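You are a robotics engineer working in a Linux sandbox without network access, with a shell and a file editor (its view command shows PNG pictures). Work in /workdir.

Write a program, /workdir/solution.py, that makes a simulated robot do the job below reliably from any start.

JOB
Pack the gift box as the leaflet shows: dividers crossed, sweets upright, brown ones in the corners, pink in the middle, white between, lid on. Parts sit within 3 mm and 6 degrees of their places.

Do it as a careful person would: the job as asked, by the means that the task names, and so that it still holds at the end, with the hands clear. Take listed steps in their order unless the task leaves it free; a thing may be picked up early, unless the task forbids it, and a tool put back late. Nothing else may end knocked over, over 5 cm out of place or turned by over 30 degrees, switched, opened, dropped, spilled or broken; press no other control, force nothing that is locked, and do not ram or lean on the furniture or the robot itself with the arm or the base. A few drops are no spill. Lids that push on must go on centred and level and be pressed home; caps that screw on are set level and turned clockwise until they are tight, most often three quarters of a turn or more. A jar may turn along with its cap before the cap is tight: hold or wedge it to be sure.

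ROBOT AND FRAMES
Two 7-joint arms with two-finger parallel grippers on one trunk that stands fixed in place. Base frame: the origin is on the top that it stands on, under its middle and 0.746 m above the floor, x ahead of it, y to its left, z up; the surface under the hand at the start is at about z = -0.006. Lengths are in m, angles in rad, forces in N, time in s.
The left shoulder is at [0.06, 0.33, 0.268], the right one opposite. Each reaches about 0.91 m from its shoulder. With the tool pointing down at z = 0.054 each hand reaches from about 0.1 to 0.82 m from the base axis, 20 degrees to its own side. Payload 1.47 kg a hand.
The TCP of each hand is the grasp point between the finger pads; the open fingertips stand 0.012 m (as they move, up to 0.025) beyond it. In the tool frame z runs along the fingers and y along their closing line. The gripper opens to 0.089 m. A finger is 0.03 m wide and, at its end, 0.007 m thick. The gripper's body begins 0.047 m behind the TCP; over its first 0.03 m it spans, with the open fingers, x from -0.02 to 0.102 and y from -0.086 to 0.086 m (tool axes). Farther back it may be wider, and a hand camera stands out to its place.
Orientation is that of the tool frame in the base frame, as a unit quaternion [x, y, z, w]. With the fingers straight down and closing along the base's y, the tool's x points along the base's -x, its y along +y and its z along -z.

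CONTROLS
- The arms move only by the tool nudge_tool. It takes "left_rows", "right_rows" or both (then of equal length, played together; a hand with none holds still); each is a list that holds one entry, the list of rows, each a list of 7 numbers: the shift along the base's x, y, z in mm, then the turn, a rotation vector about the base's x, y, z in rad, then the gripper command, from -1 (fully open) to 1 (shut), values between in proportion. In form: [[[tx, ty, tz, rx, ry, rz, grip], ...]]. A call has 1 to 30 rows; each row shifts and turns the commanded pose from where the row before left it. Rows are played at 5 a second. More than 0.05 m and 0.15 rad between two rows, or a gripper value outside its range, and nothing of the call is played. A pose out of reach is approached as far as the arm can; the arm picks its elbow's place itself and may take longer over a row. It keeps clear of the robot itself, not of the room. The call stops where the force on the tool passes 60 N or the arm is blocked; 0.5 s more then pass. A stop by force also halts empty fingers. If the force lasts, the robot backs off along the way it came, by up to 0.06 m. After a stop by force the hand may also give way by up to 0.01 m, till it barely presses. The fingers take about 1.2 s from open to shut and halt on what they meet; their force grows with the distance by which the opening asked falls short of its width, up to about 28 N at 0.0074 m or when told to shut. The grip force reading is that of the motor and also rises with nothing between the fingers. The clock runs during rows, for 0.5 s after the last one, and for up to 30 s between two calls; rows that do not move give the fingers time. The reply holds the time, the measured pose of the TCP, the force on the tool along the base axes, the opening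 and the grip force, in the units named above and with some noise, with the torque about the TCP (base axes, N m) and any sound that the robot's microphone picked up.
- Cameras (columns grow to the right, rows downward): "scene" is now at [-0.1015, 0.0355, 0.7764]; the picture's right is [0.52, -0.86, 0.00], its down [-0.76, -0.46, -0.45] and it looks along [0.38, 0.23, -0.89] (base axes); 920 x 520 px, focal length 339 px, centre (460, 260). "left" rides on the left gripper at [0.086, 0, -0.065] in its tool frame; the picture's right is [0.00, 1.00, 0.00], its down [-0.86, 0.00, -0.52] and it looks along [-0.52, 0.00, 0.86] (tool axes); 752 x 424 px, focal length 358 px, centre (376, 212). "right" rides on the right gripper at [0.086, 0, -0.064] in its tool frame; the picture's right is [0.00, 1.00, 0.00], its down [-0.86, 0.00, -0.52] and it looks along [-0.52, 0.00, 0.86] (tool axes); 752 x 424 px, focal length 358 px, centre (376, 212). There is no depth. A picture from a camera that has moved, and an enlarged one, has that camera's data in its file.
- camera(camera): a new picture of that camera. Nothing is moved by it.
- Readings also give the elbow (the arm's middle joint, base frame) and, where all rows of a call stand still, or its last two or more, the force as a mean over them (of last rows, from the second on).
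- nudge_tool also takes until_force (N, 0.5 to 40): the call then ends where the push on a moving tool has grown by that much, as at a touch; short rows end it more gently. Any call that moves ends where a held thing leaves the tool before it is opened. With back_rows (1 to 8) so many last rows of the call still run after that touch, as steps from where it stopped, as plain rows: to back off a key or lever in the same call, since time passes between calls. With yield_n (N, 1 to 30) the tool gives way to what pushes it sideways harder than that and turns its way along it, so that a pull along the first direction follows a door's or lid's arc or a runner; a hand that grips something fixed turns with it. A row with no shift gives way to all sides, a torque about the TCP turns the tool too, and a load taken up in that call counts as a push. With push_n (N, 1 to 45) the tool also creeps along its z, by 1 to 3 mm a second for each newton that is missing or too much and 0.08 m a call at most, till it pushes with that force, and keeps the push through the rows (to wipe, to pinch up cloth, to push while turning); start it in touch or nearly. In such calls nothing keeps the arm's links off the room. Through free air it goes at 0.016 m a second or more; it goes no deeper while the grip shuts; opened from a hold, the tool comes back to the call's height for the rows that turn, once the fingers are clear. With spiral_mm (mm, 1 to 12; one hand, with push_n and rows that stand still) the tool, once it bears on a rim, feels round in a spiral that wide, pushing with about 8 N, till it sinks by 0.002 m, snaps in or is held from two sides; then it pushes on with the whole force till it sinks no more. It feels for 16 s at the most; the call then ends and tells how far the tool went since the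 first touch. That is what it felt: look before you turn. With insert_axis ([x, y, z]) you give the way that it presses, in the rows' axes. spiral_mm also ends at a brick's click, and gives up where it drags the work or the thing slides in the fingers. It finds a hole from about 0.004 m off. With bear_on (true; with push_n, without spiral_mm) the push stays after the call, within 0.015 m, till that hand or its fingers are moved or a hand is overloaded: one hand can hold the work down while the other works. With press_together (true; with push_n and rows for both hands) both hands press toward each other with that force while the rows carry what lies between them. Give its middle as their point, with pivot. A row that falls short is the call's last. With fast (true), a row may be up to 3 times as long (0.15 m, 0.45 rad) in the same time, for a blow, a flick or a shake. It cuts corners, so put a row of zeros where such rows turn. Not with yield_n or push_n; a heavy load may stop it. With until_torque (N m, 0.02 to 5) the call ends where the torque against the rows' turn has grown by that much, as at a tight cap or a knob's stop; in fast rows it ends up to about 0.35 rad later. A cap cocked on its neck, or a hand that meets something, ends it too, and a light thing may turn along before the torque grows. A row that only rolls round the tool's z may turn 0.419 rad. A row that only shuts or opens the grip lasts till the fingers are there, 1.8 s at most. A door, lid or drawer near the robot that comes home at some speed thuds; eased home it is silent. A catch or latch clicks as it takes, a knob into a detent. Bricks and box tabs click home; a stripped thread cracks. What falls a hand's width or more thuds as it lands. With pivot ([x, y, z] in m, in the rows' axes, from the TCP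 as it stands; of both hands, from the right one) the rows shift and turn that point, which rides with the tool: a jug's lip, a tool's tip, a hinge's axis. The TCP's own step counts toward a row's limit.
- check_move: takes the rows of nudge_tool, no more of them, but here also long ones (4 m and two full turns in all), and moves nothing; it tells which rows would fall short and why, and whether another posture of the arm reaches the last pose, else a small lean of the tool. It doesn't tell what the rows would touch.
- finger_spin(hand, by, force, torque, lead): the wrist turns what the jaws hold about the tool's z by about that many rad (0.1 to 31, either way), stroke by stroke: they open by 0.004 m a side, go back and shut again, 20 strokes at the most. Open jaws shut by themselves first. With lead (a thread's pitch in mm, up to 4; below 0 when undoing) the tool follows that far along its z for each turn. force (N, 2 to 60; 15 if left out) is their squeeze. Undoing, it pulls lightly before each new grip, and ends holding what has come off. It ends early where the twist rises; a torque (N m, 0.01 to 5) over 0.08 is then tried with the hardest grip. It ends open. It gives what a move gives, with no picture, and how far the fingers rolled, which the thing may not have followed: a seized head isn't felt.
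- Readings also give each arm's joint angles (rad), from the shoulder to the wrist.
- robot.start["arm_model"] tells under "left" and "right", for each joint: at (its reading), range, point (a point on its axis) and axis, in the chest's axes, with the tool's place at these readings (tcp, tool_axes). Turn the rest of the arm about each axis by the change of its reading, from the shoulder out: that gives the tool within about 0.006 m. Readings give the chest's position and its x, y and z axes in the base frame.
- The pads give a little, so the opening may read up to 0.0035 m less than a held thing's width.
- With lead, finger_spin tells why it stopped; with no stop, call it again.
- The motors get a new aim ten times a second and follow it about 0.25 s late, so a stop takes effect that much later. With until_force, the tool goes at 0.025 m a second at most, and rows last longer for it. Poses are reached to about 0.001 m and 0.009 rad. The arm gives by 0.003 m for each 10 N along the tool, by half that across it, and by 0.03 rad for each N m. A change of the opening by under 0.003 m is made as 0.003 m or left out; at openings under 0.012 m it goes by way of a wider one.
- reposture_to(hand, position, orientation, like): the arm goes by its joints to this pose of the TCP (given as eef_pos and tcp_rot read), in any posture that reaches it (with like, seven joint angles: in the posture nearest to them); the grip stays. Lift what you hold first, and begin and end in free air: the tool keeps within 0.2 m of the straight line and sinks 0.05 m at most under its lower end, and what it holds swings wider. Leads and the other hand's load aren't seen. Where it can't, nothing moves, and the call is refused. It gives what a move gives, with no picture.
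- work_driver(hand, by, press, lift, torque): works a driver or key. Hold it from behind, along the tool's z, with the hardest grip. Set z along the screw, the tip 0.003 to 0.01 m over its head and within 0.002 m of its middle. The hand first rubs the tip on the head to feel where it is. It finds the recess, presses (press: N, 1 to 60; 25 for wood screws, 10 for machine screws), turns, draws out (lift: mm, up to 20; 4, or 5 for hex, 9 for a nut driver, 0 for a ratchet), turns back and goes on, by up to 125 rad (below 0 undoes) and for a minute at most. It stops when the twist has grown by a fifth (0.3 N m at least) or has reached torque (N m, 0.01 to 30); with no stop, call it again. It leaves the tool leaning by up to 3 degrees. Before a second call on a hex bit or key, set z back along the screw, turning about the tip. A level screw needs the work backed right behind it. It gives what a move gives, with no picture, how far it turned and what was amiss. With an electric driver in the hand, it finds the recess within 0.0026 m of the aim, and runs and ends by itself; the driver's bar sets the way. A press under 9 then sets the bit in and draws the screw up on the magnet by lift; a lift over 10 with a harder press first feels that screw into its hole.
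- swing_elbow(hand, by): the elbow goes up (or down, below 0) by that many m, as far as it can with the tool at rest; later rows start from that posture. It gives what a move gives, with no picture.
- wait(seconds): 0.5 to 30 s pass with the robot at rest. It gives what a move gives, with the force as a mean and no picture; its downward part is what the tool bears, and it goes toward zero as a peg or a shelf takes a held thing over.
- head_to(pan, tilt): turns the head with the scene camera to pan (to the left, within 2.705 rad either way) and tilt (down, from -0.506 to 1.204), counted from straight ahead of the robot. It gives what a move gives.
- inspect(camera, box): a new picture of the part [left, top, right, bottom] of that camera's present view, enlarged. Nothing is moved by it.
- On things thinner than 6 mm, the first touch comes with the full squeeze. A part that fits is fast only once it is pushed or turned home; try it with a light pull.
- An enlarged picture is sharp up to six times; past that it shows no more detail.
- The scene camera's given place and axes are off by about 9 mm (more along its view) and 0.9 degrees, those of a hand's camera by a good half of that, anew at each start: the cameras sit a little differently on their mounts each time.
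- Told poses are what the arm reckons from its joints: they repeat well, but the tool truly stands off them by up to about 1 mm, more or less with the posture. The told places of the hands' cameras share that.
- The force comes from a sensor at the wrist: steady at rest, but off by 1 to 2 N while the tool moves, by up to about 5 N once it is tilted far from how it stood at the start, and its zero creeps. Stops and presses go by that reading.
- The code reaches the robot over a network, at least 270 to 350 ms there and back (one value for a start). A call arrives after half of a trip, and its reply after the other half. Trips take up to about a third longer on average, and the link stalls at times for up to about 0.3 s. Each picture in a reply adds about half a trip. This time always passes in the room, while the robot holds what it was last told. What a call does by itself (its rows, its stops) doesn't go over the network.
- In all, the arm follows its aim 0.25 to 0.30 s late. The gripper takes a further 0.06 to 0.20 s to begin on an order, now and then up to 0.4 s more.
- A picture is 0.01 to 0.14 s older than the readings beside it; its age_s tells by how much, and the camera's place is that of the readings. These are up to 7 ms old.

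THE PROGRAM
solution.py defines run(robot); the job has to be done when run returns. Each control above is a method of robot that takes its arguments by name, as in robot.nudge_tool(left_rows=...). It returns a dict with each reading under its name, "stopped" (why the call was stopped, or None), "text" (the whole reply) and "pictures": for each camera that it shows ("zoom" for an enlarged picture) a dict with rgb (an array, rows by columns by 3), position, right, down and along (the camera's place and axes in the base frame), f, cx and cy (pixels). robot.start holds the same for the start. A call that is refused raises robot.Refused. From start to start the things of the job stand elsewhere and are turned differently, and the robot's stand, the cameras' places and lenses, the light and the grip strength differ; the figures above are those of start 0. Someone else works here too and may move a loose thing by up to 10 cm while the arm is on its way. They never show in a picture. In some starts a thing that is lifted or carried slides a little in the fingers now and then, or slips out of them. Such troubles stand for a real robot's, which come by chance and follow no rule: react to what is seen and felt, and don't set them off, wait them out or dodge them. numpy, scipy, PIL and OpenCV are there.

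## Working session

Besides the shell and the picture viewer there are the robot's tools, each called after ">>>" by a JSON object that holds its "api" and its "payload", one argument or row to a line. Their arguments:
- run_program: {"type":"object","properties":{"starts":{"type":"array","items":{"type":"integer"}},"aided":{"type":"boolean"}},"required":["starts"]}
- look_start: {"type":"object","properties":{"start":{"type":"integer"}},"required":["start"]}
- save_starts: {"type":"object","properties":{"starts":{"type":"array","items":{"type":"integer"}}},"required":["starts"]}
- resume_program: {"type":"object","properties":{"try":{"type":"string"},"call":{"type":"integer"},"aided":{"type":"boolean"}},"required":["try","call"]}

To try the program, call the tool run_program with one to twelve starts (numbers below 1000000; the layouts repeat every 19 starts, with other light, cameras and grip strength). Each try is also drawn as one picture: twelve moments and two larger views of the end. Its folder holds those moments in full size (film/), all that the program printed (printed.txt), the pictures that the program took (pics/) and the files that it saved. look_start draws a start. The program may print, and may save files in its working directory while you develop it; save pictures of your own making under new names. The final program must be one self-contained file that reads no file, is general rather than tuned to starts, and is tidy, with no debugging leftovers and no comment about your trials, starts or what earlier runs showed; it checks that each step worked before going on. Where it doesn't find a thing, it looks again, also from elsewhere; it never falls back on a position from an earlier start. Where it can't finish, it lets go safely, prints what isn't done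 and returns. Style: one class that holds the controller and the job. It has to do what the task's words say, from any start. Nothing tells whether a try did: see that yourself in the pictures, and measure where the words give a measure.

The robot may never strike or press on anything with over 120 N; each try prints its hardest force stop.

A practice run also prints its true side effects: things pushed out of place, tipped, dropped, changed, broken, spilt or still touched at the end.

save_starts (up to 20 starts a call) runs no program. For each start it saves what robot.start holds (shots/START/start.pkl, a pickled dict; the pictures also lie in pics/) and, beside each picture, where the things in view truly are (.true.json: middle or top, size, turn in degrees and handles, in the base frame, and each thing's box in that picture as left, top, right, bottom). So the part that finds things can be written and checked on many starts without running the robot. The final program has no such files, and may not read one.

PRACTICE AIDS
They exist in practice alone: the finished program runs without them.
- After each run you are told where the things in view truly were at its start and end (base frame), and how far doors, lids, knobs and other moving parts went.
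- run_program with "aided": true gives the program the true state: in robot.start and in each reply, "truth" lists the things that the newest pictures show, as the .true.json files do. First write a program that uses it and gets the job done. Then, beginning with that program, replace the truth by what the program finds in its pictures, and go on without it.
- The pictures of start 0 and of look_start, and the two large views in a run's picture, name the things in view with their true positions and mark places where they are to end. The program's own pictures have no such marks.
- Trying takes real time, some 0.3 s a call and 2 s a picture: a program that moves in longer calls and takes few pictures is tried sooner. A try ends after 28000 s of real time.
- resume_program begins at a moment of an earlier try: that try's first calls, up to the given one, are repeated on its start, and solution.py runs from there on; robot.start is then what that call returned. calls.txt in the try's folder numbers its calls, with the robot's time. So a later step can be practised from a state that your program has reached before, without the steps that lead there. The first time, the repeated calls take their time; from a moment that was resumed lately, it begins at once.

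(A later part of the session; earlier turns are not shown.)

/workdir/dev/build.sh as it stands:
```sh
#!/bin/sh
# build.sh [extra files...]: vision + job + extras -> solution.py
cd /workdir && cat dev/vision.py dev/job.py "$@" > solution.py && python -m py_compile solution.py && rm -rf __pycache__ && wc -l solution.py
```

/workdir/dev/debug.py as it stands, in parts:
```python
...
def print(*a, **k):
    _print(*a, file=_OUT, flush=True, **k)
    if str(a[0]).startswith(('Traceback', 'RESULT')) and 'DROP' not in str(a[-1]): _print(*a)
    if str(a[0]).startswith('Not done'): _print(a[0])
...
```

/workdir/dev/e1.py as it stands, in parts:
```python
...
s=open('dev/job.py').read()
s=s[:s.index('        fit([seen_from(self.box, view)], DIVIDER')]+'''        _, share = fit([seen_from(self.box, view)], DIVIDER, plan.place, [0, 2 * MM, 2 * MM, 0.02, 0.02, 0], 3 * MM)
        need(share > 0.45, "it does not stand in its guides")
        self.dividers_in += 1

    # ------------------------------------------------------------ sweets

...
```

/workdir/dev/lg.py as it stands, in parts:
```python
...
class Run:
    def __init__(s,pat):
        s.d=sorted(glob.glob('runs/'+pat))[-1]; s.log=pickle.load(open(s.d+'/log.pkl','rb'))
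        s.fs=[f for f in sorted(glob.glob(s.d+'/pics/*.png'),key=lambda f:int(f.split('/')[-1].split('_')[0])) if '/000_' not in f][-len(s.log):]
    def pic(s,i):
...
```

>>> {"api": "run_program", "payload": {
  "starts": [622,33,37,47,14,70,332,408,588,641,645,647],
  "aided": true
}}

```text
start 622: the program ran to its end; ended at 369 s after 170 calls; force stops 0; side effects: none; picture: runs/129_start622/film.png
truly, at the start (base frame, m): 
truly, at the end (base frame, m): 
RESULT trouble pack_sweet [(0, 0)] call 66 forced, held=True
RESULT 30.8/0.8 | /0.8 /0.3 /0.3 32.1/0.1 31.3/0.0 /0.1 /0.0 30.5/0.9 | /0.9 /0.4 s2 /0.3 s2 o0.8

start 33: the program ran to its end; ended at 394 s after 182 calls; force stops 0; side effects: none; picture: runs/129_start33/film.png
truly, at the start (base frame, m): 
truly, at the end (base frame, m): coconut sweet middle [0.367, -0.265, 0.012], turned 91.0 degrees; strawberry sweet middle [0.34, -0.009, 0.012], turned -170.0 degrees
RESULT trouble pack_sweet [(0, 0)] call 87 forced, held=True
RESULT 30.7/0.5 /0.5 30.1/0.4 | /0.6 /0.4 /0.9 31.4/0.0 /0.0 /0.1 /0.1 30.7/0.8 | /0.8 /0.7 s-0 /0.7 s-1 o0.5

start 37: the program ran to its end; ended at 416 s after 193 calls; force stops 0; side effects: none; picture: runs/129_start37/film.png
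truly, at the start (base frame, m): 
truly, at the end (base frame, m): 
RESULT trouble pack_sweet [(0, 0)] call 73 forced, held=True
RESULT 30.7/0.2 /0.9 | /0.9 /0.3 /0.3 31.4/0.0 /0.1 /0.1 /0.0 30.4/0.3 30.7/0.4 30.0/0.6 | /0.5 /0.3 s1 /0.2 s1 o1.0

start 47: the program ran to its end; ended at 339 s after 141 calls; force stops 0; side effects: none; picture: runs/129_start47/film.png
truly, at the start (base frame, m): 
truly, at the end (base frame, m): 
RESULT trouble pack_sweet [(0, 0)] call 55 forced, held=True
RESULT 32.0/0.3 31.6/0.8 | /0.8 /0.5 /0.5 32.0/0.4 /0.3 31.2/0.7 | /1.1 /0.9 s0 /0.9 s-0 o0.6

start 14: the program ran to its end; ended at 383 s after 176 calls; force stops 0; side effects: none; picture: runs/129_start14/film.png
truly, at the start (base frame, m): 
truly, at the end (base frame, m): gift box middle [0.341, -0.005, 0.013], turned -95.0 degrees; coconut sweet middle [0.392, -0.206, 0.012], turned 44.0 degrees; strawberry sweet middle [0.341, -0.006, 0.012], turned -168.0 degrees
RESULT trouble pack_sweet [(0, 0)] call 61 forced, held=True
RESULT 31.4/0.9 | /0.9 /0.6 /0.8 32.0/0.0 /0.1 31.4/0.4 /0.3 /0.1 30.7/1.2 | /1.2 /1.8 s1 /1.2 s1 o4.5 o4.5 o1.1

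start 70: the program ran to its end; ended at 454 s after 203 calls; force stops 0; side effects: none; picture: runs/129_start70/film.png
truly, at the start (base frame, m): 
truly, at the end (base frame, m): gift box middle [0.386, -0.035, 0.015], turned 97.0 degrees; chocolate sweet middle [0.375, -0.202, 0.015], turned -66.0 degrees; coconut sweet middle [0.384, -0.266, 0.015], turned -19.0 degrees; coconut sweet middle [0.439, -0.194, 0.015], turned 75.0 degrees; coconut sweet middle [0.447, -0.257, 0.015], turned 122.0 degrees; strawberry sweet middle [0.386, -0.036, 0.015], turned 115.0 degrees
RESULT trouble pack_sweet [(0, 0)] call 81 forced, held=True
RESULT 31.2/0.4 31.5/0.4 /0.2 30.7/0.5 | /0.6 /0.4 /0.8 32.5/0.1 31.2/0.3 /0.1 /0.1 30.7/0.6 | /0.8 /0.6 s2 /0.8 s2 o2.9 o2.8 o0.3

start 332: the program ran to its end; ended at 383 s after 156 calls; force stops 0; side effects: none; picture: runs/129_start332/film.png
truly, at the start (base frame, m): 
truly, at the end (base frame, m): 
RESULT trouble pack_sweet [(0, 0)] call 62 forced, held=True
RESULT 31.6/0.5 32.0/0.8 | /1.3 /0.4 /0.4 /0.1 31.6/0.5 /0.6 31.3/1.2 | /1.2 /0.8 s0 /1.4 s0 o1.3

start 408: the program ran to its end; ended at 350 s after 137 calls; force stops 0; side effects: none; picture: runs/129_start408/film.png
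truly, at the start (base frame, m): 
truly, at the end (base frame, m): 
RESULT trouble pack_sweet [(0, 0)] call 57 forced, held=True
RESULT 32.1/0.2 /0.5 31.3/1.0 | /1.0 /1.0 /1.0 31.6/0.2 32.1/0.3 31.3/0.9 | /0.9 /1.2 s1 /0.9 s0 o1.1

start 588: the program ran to its end; ended at 363 s after 159 calls; force stops 0; side effects: none; picture: runs/129_start588/film.png
truly, at the start (base frame, m): 
truly, at the end (base frame, m): gift box middle [0.334, 0.046, 0.019], turned -76.0 degrees; coconut sweet middle [0.337, -0.221, 0.018], turned 91.0 degrees; strawberry sweet middle [0.334, 0.047, 0.018], turned 179.0 degrees; gift box lid middle [0.511, 0.436, 0.019], turned -163.0 degrees
RESULT trouble pack_sweet [(0, 0)] call 73 forced, held=True
RESULT 31.2/0.4 31.5/0.3 /0.3 30.8/0.6 | /1.2 /0.8 /0.8 31.9/0.0 /0.0 31.2/0.8 | /0.8 /0.2 s0 /0.2 s0 o0.6

start 641: the program ran to its end; ended at 356 s after 147 calls; force stops 0; side effects: none; picture: runs/129_start641/film.png
truly, at the start (base frame, m): 
truly, at the end (base frame, m): gift box middle [0.34, -0.009, 0.013], turned -95.0 degrees; coconut sweet middle [0.392, -0.206, 0.012], turned 44.0 degrees; coconut sweet middle [0.367, -0.265, 0.012], turned 91.0 degrees; strawberry sweet middle [0.34, -0.008, 0.012], turned -169.0 degrees
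RESULT trouble pack_sweet [(0, 0)] call 63 forced, held=True
RESULT 31.3/1.1 | /1.1 /0.8 /0.8 31.6/0.1 /0.1 /0.1 30.8/0.9 | /0.9 /0.8 s1 /0.9 s1 o0.7

start 645: the program ran to its end; ended at 391 s after 183 calls; force stops 0; side effects: none; picture: runs/129_start645/film.png
truly, at the start (base frame, m): 
truly, at the end (base frame, m): gift box middle [0.334, 0.046, 0.019], turned -76.0 degrees; coconut sweet middle [0.362, -0.162, 0.018], turned 44.0 degrees; coconut sweet middle [0.337, -0.221, 0.018], turned 91.0 degrees; strawberry sweet middle [0.334, 0.045, 0.018], turned 179.0 degrees; gift box lid middle [0.511, 0.436, 0.019], turned -163.0 degrees
RESULT trouble pack_sweet [(0, 0)] call 78 forced, held=True
RESULT 31.2/0.4 /0.2 /0.0 30.7/0.7 | /1.1 /0.5 /0.5 32.0/0.1 /0.1 31.2/0.3 /0.0 /0.1 30.5/0.8 | /0.8 /0.4 s0 /0.8 s0 o0.8

start 647: the program ran to its end; ended at 370 s after 163 calls; force stops 0; side effects: none; picture: runs/129_start647/film.png
truly, at the start (base frame, m): 
truly, at the end (base frame, m): 
RESULT trouble pack_sweet [(0, 0)] call 56 forced, held=True
RESULT 31.9/0.4 /0.2 31.6/1.3 | /1.3 /0.8 /0.8 /0.6 31.9/0.4 31.6/0.8 | /0.8 /1.6 s0 /1.1 s0 o1.9 o2.3 o0.4
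```

```bash
cd /workdir; dev/build.sh && cp solution.py dev/clean_130.py && awk 'length>120' solution.py; diff dev/clean_095.py solution.py
```

```text
1683 solution.py
768a769,770
> # The least grip forces that stand out from the noise in a mean of readings and in a single one.
> FAINT_GRIP, PLAIN_GRIP = 0.2, 0.7
788,790c790,792
< # The openings that hold a sweet by its cup and draw it by its top, and how far off its place it may be left.
< FIRM = SimpleNamespace(hold=27 * MM, draw=21 * MM, slack=1.4 * MM)
< SOFT = SimpleNamespace(hold=25.2 * MM, draw=22.5 * MM, slack=1.6 * MM)
---
> # The openings that hold a sweet by its cup and pinch its top, try by try, and how far off its place it may be left.
> FIRM = SimpleNamespace(hold=27 * MM, gently=False, pinches=np.full(4, 21) * MM, slack=1.4 * MM)
> SOFT = SimpleNamespace(hold=31.8 * MM, gently=True, pinches=np.linspace(24.6, 22.5, 4) * MM, slack=1.7 * MM)
881a884,890
>     def grip_force(self, hand):
>         forces = [self.readings[hand + "_grasp_force"]]
>         while np.mean(forces) <= PLAIN_GRIP and len(forces) < 5:
>             self.readings.update(self.robot.wait(seconds=0.5))
>             forces.append(self.readings[hand + "_grasp_force"])
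>         return np.mean(forces)
> 
883c892,895
<         return self.readings[hand + "_grasp_force"] > 0.8 and self.opening(hand) > 1 * MM
---
>         """Whether the fingers hold something. The soft sweet is held too lightly to go by the force alone."""
>         if self.grip_force(hand) > FAINT_GRIP:
>             return self.opening(hand) > 1 * MM
>         return sweet_kind(self.look(hand), joined(self.hand_pose(hand), pose_of(z=BALL_DEPTH))) == "pink"
969a982,993
>     def close_gently(self, hand, widest):
>         """Closes the fingers a little further each time, until they have only just taken hold."""
>         touch = 0.0
>         for opening in widest - np.arange(0, 4.5, 0.3) * MM:
>             self.set_jaw(hand, opening + 3.3 * MM)
>             self.set_jaw(hand, opening)
>             force = self.grip_force(hand)
>             if force > FAINT_GRIP:
>                 touch = max(touch, self.opening(hand))
>                 if force > PLAIN_GRIP or self.opening(hand) < touch - 0.25 * MM:
>                     return
> 
1178c1202
<     def take(self, plan, clearance, opening, leeway=0.0):
---
>     def take(self, plan, clearance, opening, leeway=0.0, gently=False):
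1188c1212,1215
<         self.set_jaw(hand, opening)
---
>         if gently:
>             self.close_gently(hand, opening)
>         else:
>             self.set_jaw(hand, opening)
1394c1421
<         self.take(plan, 18 * MM + CUP_DEPTH, handling.hold)
---
>         self.take(plan, 18 * MM + CUP_DEPTH, handling.hold, gently=handling.gently)
1438c1465
<         for draws in range(4):
---
>         for draws, pinch in enumerate(handling.pinches):
1450c1477
<             self.set_jaw(hand, handling.draw)
---
>             self.set_jaw(hand, pinch)
```

>>> {"api": "run_program", "payload": {
  "starts": [424,425,426,427,428,429,430,431,432,433,434,435]
}}

```text
start 424: the program ran to its end; ended at 1330 s after 661 calls; force stops 0; side effects: none; picture: runs/130_start424/film.png
truly, at the start (base frame, m): gift box middle [0.271, 0.011, 0.019], turned -106.0 degrees; gold divider middle [0.191, 0.21, 0.016], turned -93.0 degrees; gold divider middle [0.236, 0.208, 0.016], turned -93.0 degrees; gold divider middle [0.281, 0.205, 0.016], turned -93.0 degrees; gold divider middle [0.326, 0.202, 0.016], turned -93.0 degrees; chocolate sweet middle [0.19, -0.175, 0.019], turned 148.0 degrees; chocolate sweet middle [0.194, -0.239, 0.019], turned -165.0 degrees; chocolate sweet middle [0.197, -0.303, 0.019], turned -118.0 degrees; chocolate sweet middle [0.254, -0.172, 0.019], turned -71.0 degrees; coconut sweet middle [0.258, -0.235, 0.019], turned -24.0 degrees; coconut sweet middle [0.261, -0.299, 0.019], turned 23.0 degrees; coconut sweet middle [0.318, -0.168, 0.019], turned 70.0 degrees; coconut sweet middle [0.322, -0.232, 0.019], turned 117.0 degrees; strawberry sweet middle [0.325, -0.296, 0.019], turned 164.0 degrees; gift box lid middle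 [0.325, 0.459, 0.02], turned -175.0 degrees; leaflet middle [0.553, -0.078, 0.132], turned -83.0 degrees
truly, at the end (base frame, m): gift box middle [0.273, 0.01, 0.019], turned -107.0 degrees; gold divider middle [0.25, 0.017, 0.014], turned -107.0 degrees; gold divider middle [0.296, 0.003, 0.014], turned -107.0 degrees; gold divider middle [0.28, 0.034, 0.014], turned -16.0 degrees; gold divider middle [0.265, -0.013, 0.014], turned -17.0 degrees; chocolate sweet middle [0.333, 0.042, 0.019], turned -137.0 degrees; chocolate sweet middle [0.241, 0.07, 0.019], turned 124.0 degrees; coconut sweet middle [0.286, 0.056, 0.019], turned 96.0 degrees; coconut sweet middle [0.319, -0.003, 0.019], turned 130.0 degrees; strawberry sweet middle [0.274, 0.01, 0.019], turned 178.0 degrees; gift box lid middle [0.273, 0.01, 0.044], turned -106.0 degrees; birthday candle middle [0.199, 0.986, 0.044], turned -86.0 degrees; sugar rose middle [0.079, 0.977, 0.029], turned 124.0 degrees; spiked wheel middle [0.345, -0.979, 0.006], turned -18.0 degrees; birthday candle middle [0.195, 1.035, 0.044], turned -86.0 degrees; sugar rose middle [0.076, 1.027, 0.029], turned 54.0 degrees

start 425: the program ran to its end; ended at 1290 s after 679 calls; force stops 0; side effects: none; picture: runs/130_start425/film.png
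truly, at the start (base frame, m): gift box middle [0.276, 0.042, 0.015], turned -93.0 degrees; gold divider middle [0.129, 0.207, 0.012], turned -87.0 degrees; gold divider middle [0.174, 0.21, 0.012], turned -87.0 degrees; gold divider middle [0.219, 0.213, 0.012], turned -87.0 degrees; gold divider middle [0.264, 0.215, 0.012], turned -87.0 degrees; chocolate sweet middle [0.291, -0.117, 0.015], turned 135.0 degrees; chocolate sweet middle [0.281, -0.18, 0.015], turned -178.0 degrees; chocolate sweet middle [0.27, -0.243, 0.015], turned -131.0 degrees; chocolate sweet middle [0.355, -0.128, 0.015], turned -84.0 degrees; coconut sweet middle [0.344, -0.191, 0.015], turned -37.0 degrees; coconut sweet middle [0.333, -0.254, 0.015], turned 10.0 degrees; coconut sweet middle [0.418, -0.138, 0.015], turned 57.0 degrees; coconut sweet middle [0.407, -0.202, 0.015], turned 104.0 degrees; strawberry sweet middle [0.396, -0.265, 0.015], turned 151.0 degrees; gift box lid middle [0.308, 0.442, 0.016], turned 39.0 degrees; leaflet middle [0.578, 0.069, 0.128], turned -83.0 degrees
truly, at the end (base frame, m): gift box middle [0.278, 0.044, 0.015], turned -93.0 degrees; gold divider middle [0.254, 0.046, 0.01], turned -93.0 degrees; gold divider middle [0.302, 0.043, 0.01], turned -93.0 degrees; gold divider middle [0.279, 0.069, 0.01], turned -3.0 degrees; chocolate sweet middle [0.328, 0.089, 0.015], turned -93.0 degrees; coconut sweet middle [0.325, 0.042, 0.015], turned 84.0 degrees; coconut sweet middle [0.28, 0.092, 0.015], turned 111.0 degrees; strawberry sweet middle [0.277, 0.043, 0.015], turned 176.0 degrees; gift box lid middle [0.278, 0.044, 0.04], turned 87.0 degrees; spiked wheel middle [0.382, -0.932, 0.002], turned -16.0 degrees

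start 426: the program ran to its end; ended at 1073 s after 557 calls; force stops 0; side effects: none; picture: runs/130_start426/film.png
truly, at the start (base frame, m): gift box middle [0.31, 0.015, 0.014], turned -123.0 degrees; gold divider middle [0.198, 0.238, 0.011], turned -100.0 degrees; gold divider middle [0.242, 0.23, 0.011], turned -100.0 degrees; gold divider middle [0.286, 0.222, 0.011], turned -100.0 degrees; gold divider middle [0.331, 0.214, 0.011], turned -100.0 degrees; chocolate sweet middle [0.225, -0.159, 0.014], turned 130.0 degrees; chocolate sweet middle [0.209, -0.221, 0.014], turned 177.0 degrees; chocolate sweet middle [0.193, -0.283, 0.014], turned -136.0 degrees; chocolate sweet middle [0.287, -0.176, 0.014], turned -89.0 degrees; coconut sweet middle [0.271, -0.237, 0.014], turned -42.0 degrees; coconut sweet middle [0.255, -0.299, 0.014], turned 5.0 degrees; coconut sweet middle [0.349, -0.192, 0.014], turned 52.0 degrees; coconut sweet middle [0.333, -0.254, 0.014], turned 99.0 degrees; strawberry sweet middle [0.317, -0.316, 0.014], turned 146.0 degrees; gift box lid middle [0.273, 0.494, 0.015], turned 88.0 degrees; leaflet middle [0.528, -0.09, 0.127], turned -94.0 degrees
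truly, at the end (base frame, m): gift box middle [0.313, 0.016, 0.014], turned -124.0 degrees; gold divider middle [0.293, 0.029, 0.009], turned -124.0 degrees; gold divider middle [0.333, 0.003, 0.009], turned -124.0 degrees; gold divider middle [0.326, 0.036, 0.009], turned -34.0 degrees; gold divider middle [0.3, -0.004, 0.009], turned -34.0 degrees; chocolate sweet middle [0.326, -0.051, 0.014], turned -94.0 degrees; chocolate sweet middle [0.38, 0.029, 0.014], turned -85.0 degrees; coconut sweet middle [0.34, 0.056, 0.014], turned 20.0 degrees; coconut sweet middle [0.353, -0.01, 0.014], turned -28.0 degrees; strawberry sweet middle [0.312, 0.017, 0.014], turned 142.0 degrees; gift box lid middle [0.313, 0.015, 0.039], turned 146.0 degrees; spiked wheel middle [0.139, -0.978, 0.001], turned -27.0 degrees

start 427: the program ran to its end; ended at 1076 s after 579 calls; force stops 0; side effects: none; picture: runs/130_start427/film.png
truly, at the start (base frame, m): 
truly, at the end (base frame, m): gift box middle [0.303, 0.021, 0.013], turned -74.0 degrees; gold divider middle [0.28, 0.015, 0.008], turned -74.0 degrees; gold divider middle [0.326, 0.028, 0.008], turned -74.0 degrees; gold divider middle [0.297, 0.044, 0.008], turned -164.0 degrees; chocolate sweet middle [0.337, 0.081, 0.013], turned -119.0 degrees; coconut sweet middle [0.29, 0.066, 0.013], turned 38.0 degrees; coconut sweet middle [0.349, 0.033, 0.013], turned 152.0 degrees; strawberry sweet middle [0.304, 0.021, 0.013], turned -166.0 degrees; gift box lid middle [0.302, 0.021, 0.038], turned 16.0 degrees; spiked wheel middle [0.309, -0.961, 0.0], turned -23.0 degrees

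start 428: the program ran to its end; ended at 1307 s after 698 calls; force stops 0; side effects: none; picture: runs/130_start428/film.png
truly, at the start (base frame, m): gift box middle [0.35, 0.005, 0.014], turned -83.0 degrees; gold divider middle [0.127, 0.187, 0.011], turned -90.0 degrees; gold divider middle [0.172, 0.187, 0.011], turned -90.0 degrees; gold divider middle [0.217, 0.187, 0.011], turned -90.0 degrees; gold divider middle [0.262, 0.186, 0.011], turned -90.0 degrees; chocolate sweet middle [0.269, -0.158, 0.013], turned 125.0 degrees; chocolate sweet middle [0.248, -0.218, 0.013], turned 172.0 degrees; chocolate sweet middle [0.227, -0.278, 0.013], turned -141.0 degrees; chocolate sweet middle [0.33, -0.179, 0.013], turned -94.0 degrees; coconut sweet middle [0.308, -0.239, 0.013], turned -47.0 degrees; coconut sweet middle [0.287, -0.3, 0.013], turned 0.0 degrees; coconut sweet middle [0.39, -0.2, 0.013], turned 47.0 degrees; coconut sweet middle [0.369, -0.261, 0.013], turned 94.0 degrees; strawberry sweet middle [0.347, -0.321, 0.013], turned 141.0 degrees; gift box lid middle [0.261, 0.41, 0.014], turned -179.0 degrees; leaflet middle [0.584, -0.036, 0.126], turned -92.0 degrees
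truly, at the end (base frame, m): gift box middle [0.35, 0.004, 0.014], turned -83.0 degrees; gold divider middle [0.326, 0.001, 0.009], turned -83.0 degrees; gold divider middle [0.373, 0.007, 0.009], turned -83.0 degrees; gold divider middle [0.347, 0.028, 0.009], turned 7.0 degrees; chocolate sweet middle [0.297, 0.046, 0.013], turned 119.0 degrees; chocolate sweet middle [0.391, 0.057, 0.013], turned -43.0 degrees; coconut sweet middle [0.302, -0.002, 0.013], turned -9.0 degrees; coconut sweet middle [0.344, 0.052, 0.013], turned -9.0 degrees; coconut sweet middle [0.398, 0.011, 0.013], turned 131.0 degrees; strawberry sweet middle [0.349, 0.005, 0.013], turned 87.0 degrees; gift box lid middle [0.35, 0.003, 0.038], turned -173.0 degrees; spiked wheel middle [0.255, -0.975, 0.001], turned -25.0 degrees

start 429: the program ran to its end; ended at 970 s after 514 calls; force stops 0; side effects: none; picture: runs/130_start429/film.png
truly, at the start (base frame, m): gift box middle [0.401, 0.03, 0.012], turned -92.0 degrees; gold divider middle [0.28, 0.204, 0.009], turned -85.0 degrees; gold divider middle [0.325, 0.208, 0.009], turned -85.0 degrees; gold divider middle [0.369, 0.212, 0.009], turned -85.0 degrees; gold divider middle [0.414, 0.216, 0.009], turned -85.0 degrees; chocolate sweet middle [0.203, -0.156, 0.011], turned 157.0 degrees; chocolate sweet middle [0.216, -0.218, 0.011], turned -156.0 degrees; chocolate sweet middle [0.23, -0.281, 0.011], turned -109.0 degrees; chocolate sweet middle [0.265, -0.142, 0.011], turned -62.0 degrees; coconut sweet middle [0.279, -0.205, 0.011], turned -15.0 degrees; coconut sweet middle [0.292, -0.267, 0.011], turned 32.0 degrees; coconut sweet middle [0.328, -0.129, 0.011], turned 79.0 degrees; coconut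 sweet middle [0.341, -0.191, 0.011], turned 126.0 degrees; strawberry sweet middle [0.355, -0.254, 0.011], turned 173.0 degrees; gift box lid middle [0.428, 0.399, 0.012], turned 169.0 degrees; steel sweet tray middle [0.279, -0.205, -0.004], turned -78.0 degrees
truly, at the end (base frame, m): gift box middle [0.402, 0.029, 0.012], turned -93.0 degrees; gold divider middle [0.378, 0.031, 0.007], turned -93.0 degrees; gold divider middle [0.426, 0.028, 0.007], turned -93.0 degrees; gold divider middle [0.403, 0.053, 0.007], turned -3.0 degrees; chocolate sweet middle [0.356, 0.079, 0.011], turned -27.0 degrees; chocolate sweet middle [0.453, 0.076, 0.011], turned -120.0 degrees; coconut sweet middle [0.45, 0.027, 0.011], turned 10.0 degrees; coconut sweet middle [0.405, 0.078, 0.011], turned 72.0 degrees; strawberry sweet middle [0.401, 0.029, 0.011], turned -160.0 degrees; gift box lid middle [0.401, 0.028, 0.036], turned 177.0 degrees; spiked wheel middle [0.398, -0.956, -0.001], turned -19.0 degrees

start 430: the program ran to its end; ended at 1158 s after 627 calls; force stops 0; side effects: none; picture: runs/130_start430/film.png
truly, at the start (base frame, m): gift box middle [0.326, 0.062, 0.02], turned 85.0 degrees; gold divider middle [0.253, 0.282, 0.017], turned -101.0 degrees; gold divider middle [0.297, 0.273, 0.017], turned -101.0 degrees; gold divider middle [0.341, 0.265, 0.017], turned -101.0 degrees; gold divider middle [0.385, 0.256, 0.017], turned -101.0 degrees; chocolate sweet middle [0.325, -0.101, 0.019], turned 112.0 degrees; chocolate sweet middle [0.29, -0.155, 0.019], turned 159.0 degrees; chocolate sweet middle [0.256, -0.209, 0.019], turned -154.0 degrees; chocolate sweet middle [0.379, -0.136, 0.019], turned -107.0 degrees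; coconut sweet middle [0.344, -0.189, 0.019], turned -60.0 degrees; coconut sweet middle [0.31, -0.243, 0.019], turned -13.0 degrees; coconut sweet middle [0.433, -0.17, 0.019], turned 34.0 degrees; coconut sweet middle [0.398, -0.224, 0.019], turned 81.0 degrees; strawberry sweet middle [0.363, -0.278, 0.019], turned 128.0 degrees; gift box lid middle [0.37, 0.448, 0.02], turned -91.0 degrees; leaflet middle [0.63, 0.018, 0.132], turned -93.0 degrees
truly, at the end (base frame, m): gift box middle [0.285, 0.091, 0.02], turned 84.0 degrees; gold divider middle [0.261, 0.094, 0.015], turned -96.0 degrees; gold divider middle [0.308, 0.089, 0.015], turned -96.0 degrees; gold divider middle [0.287, 0.115, 0.015], turned 174.0 degrees; gold divider middle [0.282, 0.067, 0.015], turned 174.0 degrees; chocolate sweet middle [0.337, 0.135, 0.019], turned 149.0 degrees; coconut sweet middle [0.333, 0.088, 0.019], turned 30.0 degrees; coconut sweet middle [0.288, 0.139, 0.019], turned 102.0 degrees; strawberry sweet middle [0.284, 0.093, 0.019], turned 123.0 degrees; gift box lid middle [0.284, 0.09, 0.044], turned -96.0 degrees; spiked wheel middle [0.288, -0.917, 0.007], turned -24.0 degrees

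start 431: the program ran to its end; ended at 1221 s after 629 calls; force stops 0; side effects: none; picture: runs/130_start431/film.png
truly, at the start (base frame, m): 
truly, at the end (base frame, m): gift box middle [0.386, -0.034, 0.015], turned 97.0 degrees; gold divider middle [0.362, -0.037, 0.01], turned -83.0 degrees; gold divider middle [0.41, -0.032, 0.01], turned -83.0 degrees; gold divider middle [0.383, -0.011, 0.01], turned 7.0 degrees; gold divider middle [0.389, -0.058, 0.01], turned 7.0 degrees; chocolate sweet middle [0.334, 0.008, 0.015], turned 145.0 degrees; chocolate sweet middle [0.427, 0.019, 0.015], turned -112.0 degrees; chocolate sweet middle [0.44, -0.076, 0.015], turned -76.0 degrees; coconut sweet middle [0.433, -0.028, 0.015], turned 20.0 degrees; coconut sweet middle [0.338, -0.039, 0.015], turned -32.0 degrees; coconut sweet middle [0.38, 0.013, 0.015], turned 53.0 degrees; coconut sweet middle [0.391, -0.082, 0.015], turned 99.0 degrees; strawberry sweet middle [0.385, -0.034, 0.015], turned 114.0 degrees; gift box lid middle [0.387, -0.033, 0.04], turned -83.0 degrees

start 432: the program ran to its end; ended at 1510 s after 781 calls; force stops 0; side effects: none; picture: runs/130_start432/film.png
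truly, at the start (base frame, m): 
truly, at the end (base frame, m): gift box middle [0.397, -0.022, 0.013], turned -94.0 degrees; gold divider middle [0.42, -0.024, 0.008], turned -94.0 degrees; gold divider middle [0.398, 0.002, 0.008], turned -4.0 degrees; chocolate sweet middle [0.447, 0.022, 0.012], turned -155.0 degrees; coconut sweet middle [0.444, -0.026, 0.012], turned -29.0 degrees; coconut sweet middle [0.4, 0.026, 0.012], turned 70.0 degrees; strawberry sweet middle [0.397, -0.022, 0.012], turned -167.0 degrees; gift box lid middle [0.396, -0.022, 0.037], turned 175.0 degrees; spiked wheel middle [0.24, -0.994, 0.0], turned -27.0 degrees

start 433: the program ran to its end; ended at 1226 s after 610 calls; force stops 0; side effects: none; picture: runs/130_start433/film.png
truly, at the start (base frame, m): gift box middle [0.285, 0.039, 0.012], turned -84.0 degrees; gold divider middle [0.147, 0.204, 0.009], turned -77.0 degrees; gold divider middle [0.191, 0.214, 0.009], turned -77.0 degrees; gold divider middle [0.235, 0.224, 0.009], turned -77.0 degrees; gold divider middle [0.279, 0.234, 0.009], turned -77.0 degrees; chocolate sweet middle [0.239, -0.139, 0.012], turned 132.0 degrees; chocolate sweet middle [0.225, -0.201, 0.012], turned 179.0 degrees; chocolate sweet middle [0.21, -0.263, 0.012], turned -134.0 degrees; chocolate sweet middle [0.301, -0.153, 0.012], turned -87.0 degrees; coconut sweet middle [0.287, -0.216, 0.012], turned -40.0 degrees; coconut sweet middle [0.272, -0.278, 0.012], turned 7.0 degrees; coconut sweet middle [0.364, -0.168, 0.012], turned 54.0 degrees; coconut sweet middle [0.349, -0.23, 0.012], turned 101.0 degrees; strawberry sweet middle [0.335, -0.292, 0.012], turned 148.0 degrees; gift box lid middle [0.284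, 0.431, 0.013], turned 86.0 degrees; leaflet middle [0.559, 0.15, 0.125], turned -75.0 degrees
truly, at the end (base frame, m): gift box middle [0.286, 0.04, 0.012], turned -84.0 degrees; gold divider middle [0.309, 0.043, 0.007], turned -84.0 degrees; gold divider middle [0.283, 0.064, 0.007], turned 6.0 degrees; chocolate sweet middle [0.328, 0.094, 0.012], turned -138.0 degrees; coconut sweet middle [0.333, 0.046, 0.012], turned 45.0 degrees; coconut sweet middle [0.281, 0.088, 0.012], turned 48.0 degrees; strawberry sweet middle [0.285, 0.042, 0.012], turned -177.0 degrees; gift box lid middle [0.286, 0.04, 0.037], turned 97.0 degrees; spiked wheel middle [0.254, -0.948, -0.001], turned -24.0 degrees; sugar rose middle [0.188, 1.025, 0.021], turned 118.0 degrees

start 434: the program ran to its end; ended at 1228 s after 616 calls; force stops 0; side effects: none; picture: runs/130_start434/film.png
truly, at the start (base frame, m): gift box middle [0.265, 0.151, 0.012], turned -82.0 degrees; gold divider middle [0.157, 0.318, 0.009], turned -66.0 degrees; gold divider middle [0.198, 0.337, 0.009], turned -66.0 degrees; gold divider middle [0.239, 0.355, 0.009], turned -66.0 degrees; gold divider middle [0.28, 0.374, 0.009], turned -66.0 degrees; chocolate sweet middle [0.218, -0.052, 0.012], turned 122.0 degrees; chocolate sweet middle [0.194, -0.111, 0.012], turned 169.0 degrees; chocolate sweet middle [0.169, -0.17, 0.012], turned -144.0 degrees; chocolate sweet middle [0.277, -0.077, 0.012], turned -97.0 degrees; coconut sweet middle [0.253, -0.136, 0.012], turned -50.0 degrees; coconut sweet middle [0.228, -0.195, 0.012], turned -3.0 degrees; coconut sweet middle [0.336, -0.101, 0.012], turned 44.0 degrees; coconut sweet middle [0.312, -0.16, 0.012], turned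 91.0 degrees; strawberry sweet middle [0.287, -0.219, 0.012], turned 138.0 degrees; gift box lid middle [0.143, 0.551, 0.013], turned 85.0 degrees; leaflet middle [0.508, 0.122, 0.125], turned -83.0 degrees
truly, at the end (base frame, m): gift box middle [0.265, 0.151, 0.012], turned -82.0 degrees; gold divider middle [0.241, 0.148, 0.007], turned -82.0 degrees; gold divider middle [0.289, 0.155, 0.007], turned -82.0 degrees; gold divider middle [0.262, 0.175, 0.007], turned 8.0 degrees; chocolate sweet middle [0.211, 0.192, 0.012], turned -59.0 degrees; chocolate sweet middle [0.306, 0.206, 0.012], turned -52.0 degrees; coconut sweet middle [0.259, 0.198, 0.012], turned -61.0 degrees; coconut sweet middle [0.218, 0.145, 0.012], turned 53.0 degrees; coconut sweet middle [0.313, 0.16, 0.012], turned 98.0 degrees; strawberry sweet middle [0.265, 0.152, 0.012], turned 144.0 degrees; gift box lid middle [0.264, 0.151, 0.037], turned 98.0 degrees; slotted board middle [0.219, 0.346, 0.0], turned -66.0 degrees; spiked wheel middle [0.401, -0.861, -0.001], turned -15.0 degrees

start 435: the program ran to its end; ended at 1150 s after 621 calls; force stops 0; side effects: none; picture: runs/130_start435/film.png
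truly, at the start (base frame, m): gift box middle [0.231, 0.05, 0.013], turned -80.0 degrees; gold divider middle [0.171, 0.214, 0.01], turned -61.0 degrees; gold divider middle [0.21, 0.236, 0.01], turned -61.0 degrees; gold divider middle [0.249, 0.258, 0.01], turned -61.0 degrees; gold divider middle [0.288, 0.28, 0.01], turned -61.0 degrees; chocolate sweet middle [0.237, -0.123, 0.012], turned 130.0 degrees; chocolate sweet middle [0.221, -0.184, 0.012], turned 177.0 degrees; chocolate sweet middle [0.204, -0.246, 0.012], turned -136.0 degrees; chocolate sweet middle [0.299, -0.139, 0.012], turned -89.0 degrees; coconut sweet middle [0.282, -0.201, 0.012], turned -42.0 degrees; coconut sweet middle [0.266, -0.263, 0.012], turned 5.0 degrees; coconut sweet middle [0.361, -0.156, 0.012], turned 52.0 degrees; coconut sweet middle [0.344, -0.218, 0.012], turned 99.0 degrees; strawberry sweet middle [0.328, -0.279, 0.012], turned 146.0 degrees; gift box lid middle [0.384, 0.512, 0.013], turned -8.0 degrees; leaflet middle [0.562, 0.145, 0.125], turned -90.0 degrees
truly, at the end (base frame, m): gift box middle [0.231, 0.051, 0.013], turned -79.0 degrees; gold divider middle [0.255, 0.056, 0.008], turned -79.0 degrees; gold divider middle [0.227, 0.075, 0.008], turned 11.0 degrees; chocolate sweet middle [0.268, 0.107, 0.012], turned -128.0 degrees; coconut sweet middle [0.222, 0.098, 0.012], turned -64.0 degrees; coconut sweet middle [0.278, 0.06, 0.012], turned 47.0 degrees; strawberry sweet middle [0.23, 0.051, 0.012], turned 156.0 degrees; gift box lid middle [0.231, 0.05, 0.037], turned 11.0 degrees; spiked wheel middle [0.307, -0.955, 0.0], turned -18.0 degrees; birthday candle middle [0.182, 1.011, 0.038], turned -86.0 degrees; sugar rose middle [0.062, 1.004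, 0.022], turned 124.0 degrees
```

```bash
cd /workdir && cmp solution.py dev/clean_130.py && cmp solution.py runs/130_start435/solution.py && echo "solution.py = tested build"; cat runs/130_*/printed.txt | wc -c; cat dev/allparts.py; for d in runs/130_*; do echo -n "$d: "; ls $d/pics | grep png | sort -n | tail -19 | sed 's/.png//' | tr '\n' ' '; echo; done | cut -c1-260
```

```text
solution.py = tested build
0
import sys,glob,pickle,numpy as np
sys.path.insert(0,'dev')
from vision import *
for d in sorted(glob.glob('runs/'+sys.argv[1])):
    L=pickle.load(open(d+'/log.pkl','rb'))
    last={}
    for e in L:
        T=e['truth'] or []
        b=[t for t in T if t['name']=='gift box']
        if not b or e['box'] is None: continue
        b=b[0]; yaw=e['box'][3]+wrapped(np.radians(b['yaw'])-e['box'][3],QUARTER)
        if abs(yaw-e['box'][3])<.012: yaw=e['box'][3]
        bp=pose_of(*b['centre'],yaw)
        for t in T:
            p=within(bp,t['centre'])*1000
            if abs(p[:2]).max()>70 or t['name']=='gift box': continue
            step=48 if 'sweet' in t['name'] else 24
            k=(t['name'][:5],)+tuple(np.round(p[:2]/step).astype(int))
            last[k]=(np.hypot(*wrapped(p[:2],step)),t['tilt'])
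    S=[v for k,v in last.items() if k[0] not in('gold ','gift ')]; D=[v for k,v in last.items() if k[0]=='gold ']
    print(d,'sweets',len(S),np.sort([v[0] for v in S])[-3:].round(1),'div',len(D),np.round(max(v[0] for v in D),1),'tilt',max(v[1] for v in last.values()),'lid',np.round(last.get(('gift ',0,0),(np.nan,))[0],1))
runs/130_start424: 650_zoom 653_left 654_zoom 666_left 667_zoom 671_zoom 675_right 678_right 679_zoom 680_zoom 681_zoom 682_zoom 689_left 694_left 697_left 706_left 709_left 713_left 716_left 
runs/130_start425: 664_left 673_left 676_left 684_left 685_zoom 689_zoom 694_right 697_right 698_zoom 699_zoom 700_zoom 701_zoom 708_left 712_left 715_left 725_left 729_left 732_left 735_left 
runs/130_start426: 536_left 546_left 549_left 556_left 557_zoom 561_zoom 566_right 570_right 571_zoom 572_zoom 573_zoom 574_zoom 581_left 585_left 588_left 600_left 604_left 608_left 611_left 
runs/130_start427: 559_left 567_left 570_left 578_left 579_zoom 583_zoom 587_right 590_right 591_zoom 592_zoom 593_zoom 594_zoom 601_left 606_left 609_left 618_left 622_left 628_left 631_left 
runs/130_start428: 677_left 688_left 693_left 701_left 702_zoom 706_zoom 709_left 712_left 713_zoom 714_zoom 715_zoom 716_zoom 719_left 723_left 737_left 745_left 749_left 752_left 755_left 
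runs/130_start429: 498_left 506_left 509_left 517_left 518_zoom 521_zoom 524_left 527_left 528_zoom 529_zoom 530_zoom 531_zoom 534_left 537_left 540_left 551_left 556_left 562_left 565_left 
runs/130_start430: 608_left 619_left 623_left 630_left 631_zoom 635_zoom 639_right 642_right 643_zoom 644_zoom 645_zoom 646_zoom 653_left 656_left 659_left 669_left 674_left 677_left 680_left 
runs/130_start431: 594_zoom 597_right 598_zoom 601_right 602_zoom 609_left 610_zoom 622_left 623_zoom 636_right 647_right 650_right 661_right 666_right 670_right 673_right 676_right 679_right 682_right 
runs/130_start432: 775_zoom 778_left 779_zoom 791_left 792_zoom 796_zoom 799_right 802_right 803_zoom 804_zoom 805_zoom 806_zoom 812_left 816_left 819_left 829_left 834_left 839_left 842_left 
runs/130_start433: 585_left 589_left 593_left 604_left 609_left 615_zoom 619_right 623_right 624_zoom 625_zoom 626_zoom 627_zoom 635_left 639_left 642_left 654_left 659_left 662_left 665_left 
runs/130_start434: 614_left 615_zoom 620_zoom 621_zoom 623_left 625_left 628_left 631_left 632_zoom 633_zoom 634_zoom 635_zoom 638_left 642_left 645_left 656_left 661_left 667_left 670_left 
runs/130_start435: 609_zoom 612_left 613_zoom 625_left 626_zoom 630_zoom 635_right 638_right 639_zoom 640_zoom 641_zoom 642_zoom 649_left 653_left 656_left 667_left 670_left 673_left 676_left 
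```

```bash
cd /workdir && cat > dev/ends.py <<'E'
# ends.py RUNGLOB : last view of the open packed box, and the last view of the lid, for each try
import sys,glob,cv2,numpy as np
A,B=[],[]
for d in sorted(glob.glob('runs/'+sys.argv[1])):
    fs=sorted(glob.glob(d+'/pics/*.png'),key=lambda f:int(f.split('/')[-1].split('_')[0]))
    z=['zoom' in f for f in fs]
    i=max(k for k in range(len(fs)-4) if not z[k] and all(z[k+1:k+5]))
    for L,f in ((A,fs[i]),(B,fs[-1])):
        im=cv2.resize(cv2.imread(f)[:,126:626],(375,318),interpolation=cv2.INTER_AREA)
        cv2.putText(im,d[-3:],(4,20),0,.7,(0,255,255),2); L.append(im)
for L,n in ((A,'open'),(B,'shut')):
    while len(L)%4: L.append(L[0]*0)
    cv2.imwrite('pics/%s.png'%n,np.vstack([np.hstack(L[i:i+4]) for i in range(0,len(L),4)]))
E
python dev/ends.py '130_*'; for d in runs/130_*; do python - "$d" <<'E'
import sys
L=[l.split() for l in open(sys.argv[1]+'/calls.txt')]
i=max(k for k in range(len(L)-4) if L[k][3]=='camera' and all(l[3]=='inspect' for l in L[k+1:k+5]))
print(sys.argv[1][5:], L[i][0], max(int(l[0]) for l in L if l[3]=='camera'), end=' | ')
E
done
```

```text
130_start424 621 658 | 130_start425 639 676 | 130_start426 514 554 | 130_start427 536 576 | 130_start428 654 696 | 130_start429 475 512 | 130_start430 588 625 | 130_start431 537 627 | 130_start432 740 779 | 130_start433 566 607 | 130_start434 576 614 | 130_start435 581 618 | 
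```

View /workdir/pics/open.png

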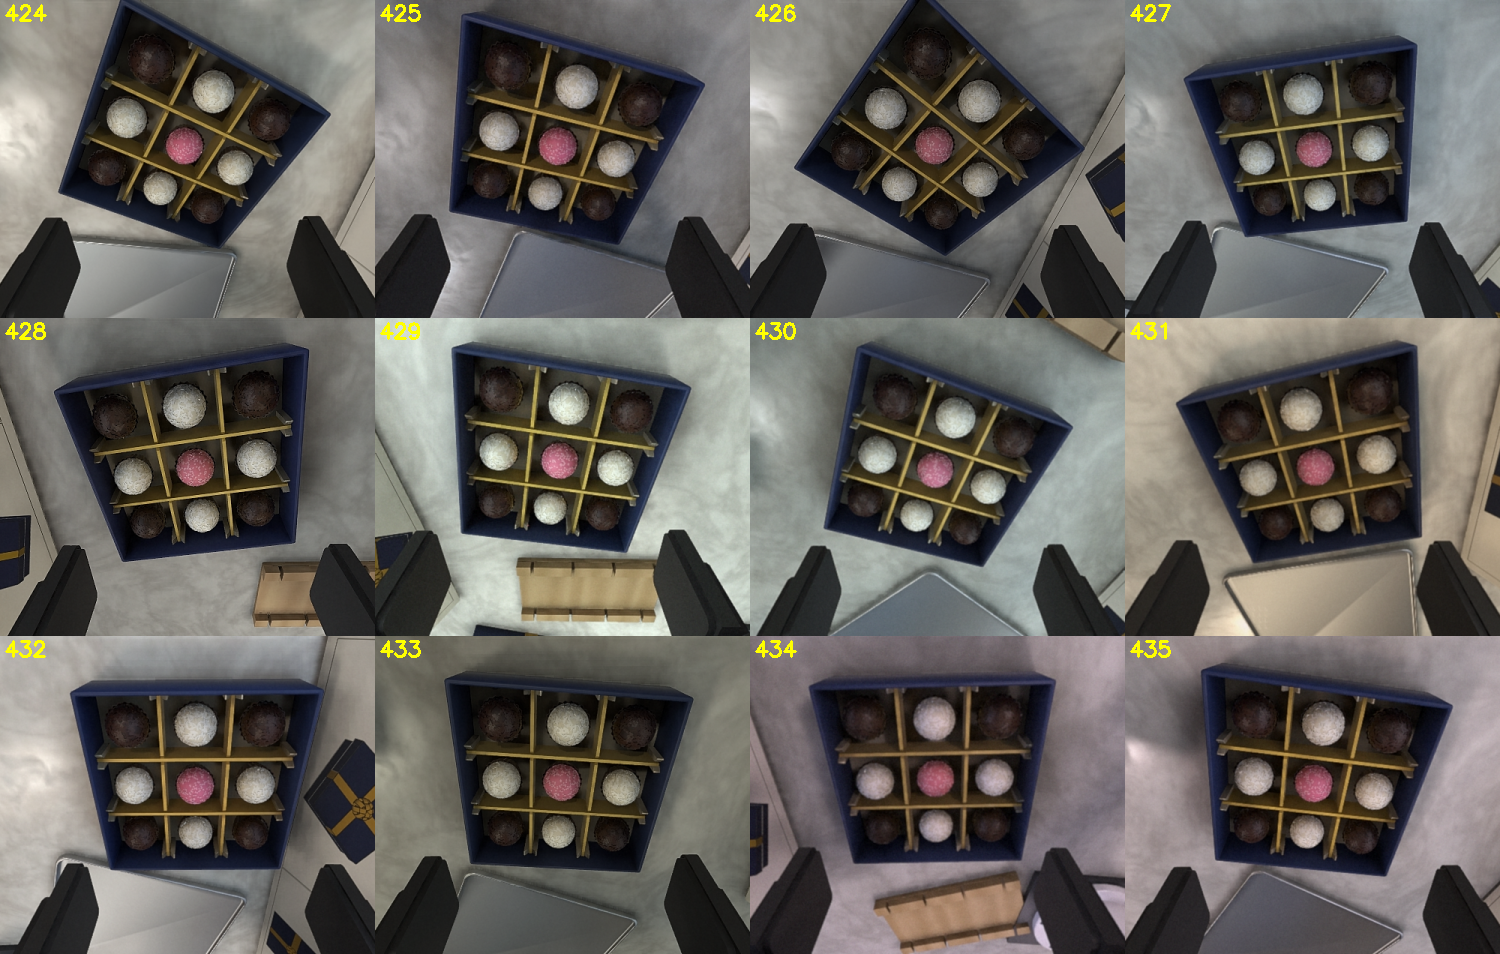

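View /workdir/pics/shut.png

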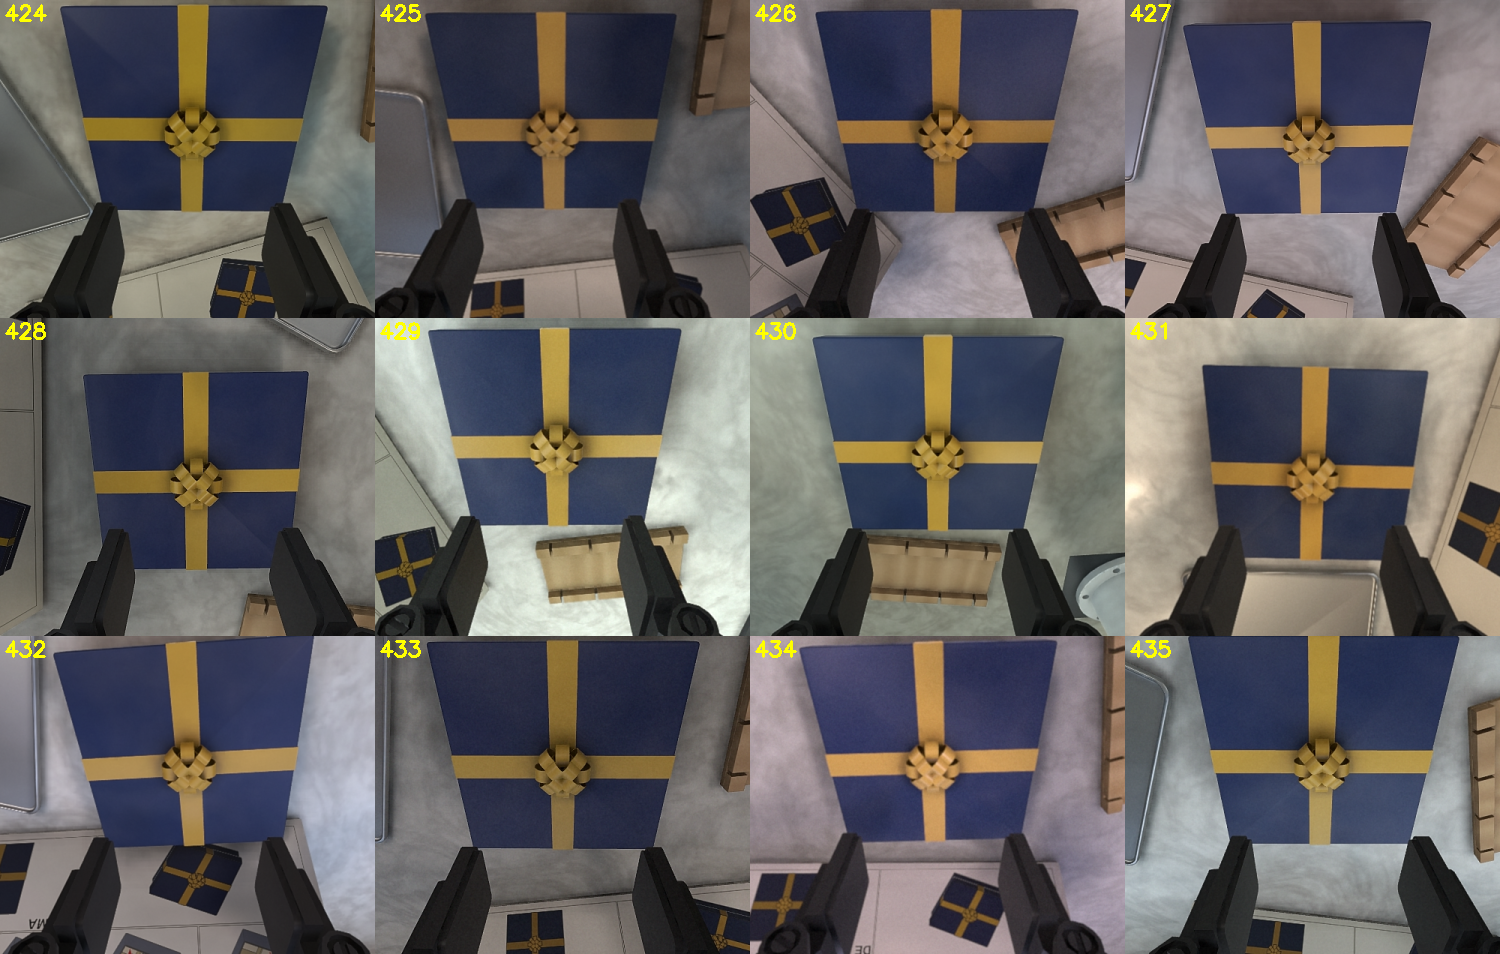

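```bash
cd /workdir; cat > dev/m14.py <<'E'
import numpy as np
def run(robot):
    s = robot.start; h = min(('left', 'right'), key=lambda h: abs(s[h + '_eef_pos'][1])); seen = {}
    for step in ([0, 0, 0], [0, 0, 30], [30, 0, 0], [-30, 30, 0], [-30, -30, 0], [30, -30, 0]):
        robot.nudge_tool(**{h + '_rows': [[step + [0, 0, 0, -1]] * 2]})
        for t in robot.camera(camera=h).get('truth') or []:
            if t['name'].endswith(('sweet', 'divider', 'box', 'lid')): seen[(t['name'],) + tuple(np.round(np.array(t['centre'][:2]) / .003))] = t
        if len(seen) >= 15: break
    T = list(seen.values()); b = next(t for t in T if t['name'] == 'gift box'); a = np.radians(b['yaw'])
    R = np.array([[np.cos(a), -np.sin(a)], [np.sin(a), np.cos(a)]]); w = lambda v, p: (v + p / 2) % p - p / 2
    for kind, pitch in (('sweet', 48), ('divider', 24), ('lid', 200)):
        P = [t for t in T if t['name'].endswith(kind)]
        off = [np.hypot(*w((np.array(t['centre'][:2]) - b['centre'][:2]) @ R * 1000, pitch)) for t in P]
        print(kind, len(P), 'worst', np.sort(off)[-2:].round(1), 'foot', sorted({round((t['foot_top_z'][0] - b['foot_top_z'][0]) * 1000) for t in P}),
              'tilt', max(t['tilt'] for t in P), '' if kind == 'sweet' else 'yaw %.0f' % max(abs(w(t['yaw'] - b['yaw'], 90)) for t in P), end='; ')
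    side = 1 if h == 'left' else -1
    robot.nudge_tool(**{h + '_rows': [[[0, 0, 20, 0, 0, 0, -1]] * 3 + [[0, side * 35, 0, 0, 0, side * .05, -1]] * 18]})
    robot.head_to(pan=2.7, tilt=-.5)
E
cp dev/m14.py solution.py
```

```text
(no output)
```

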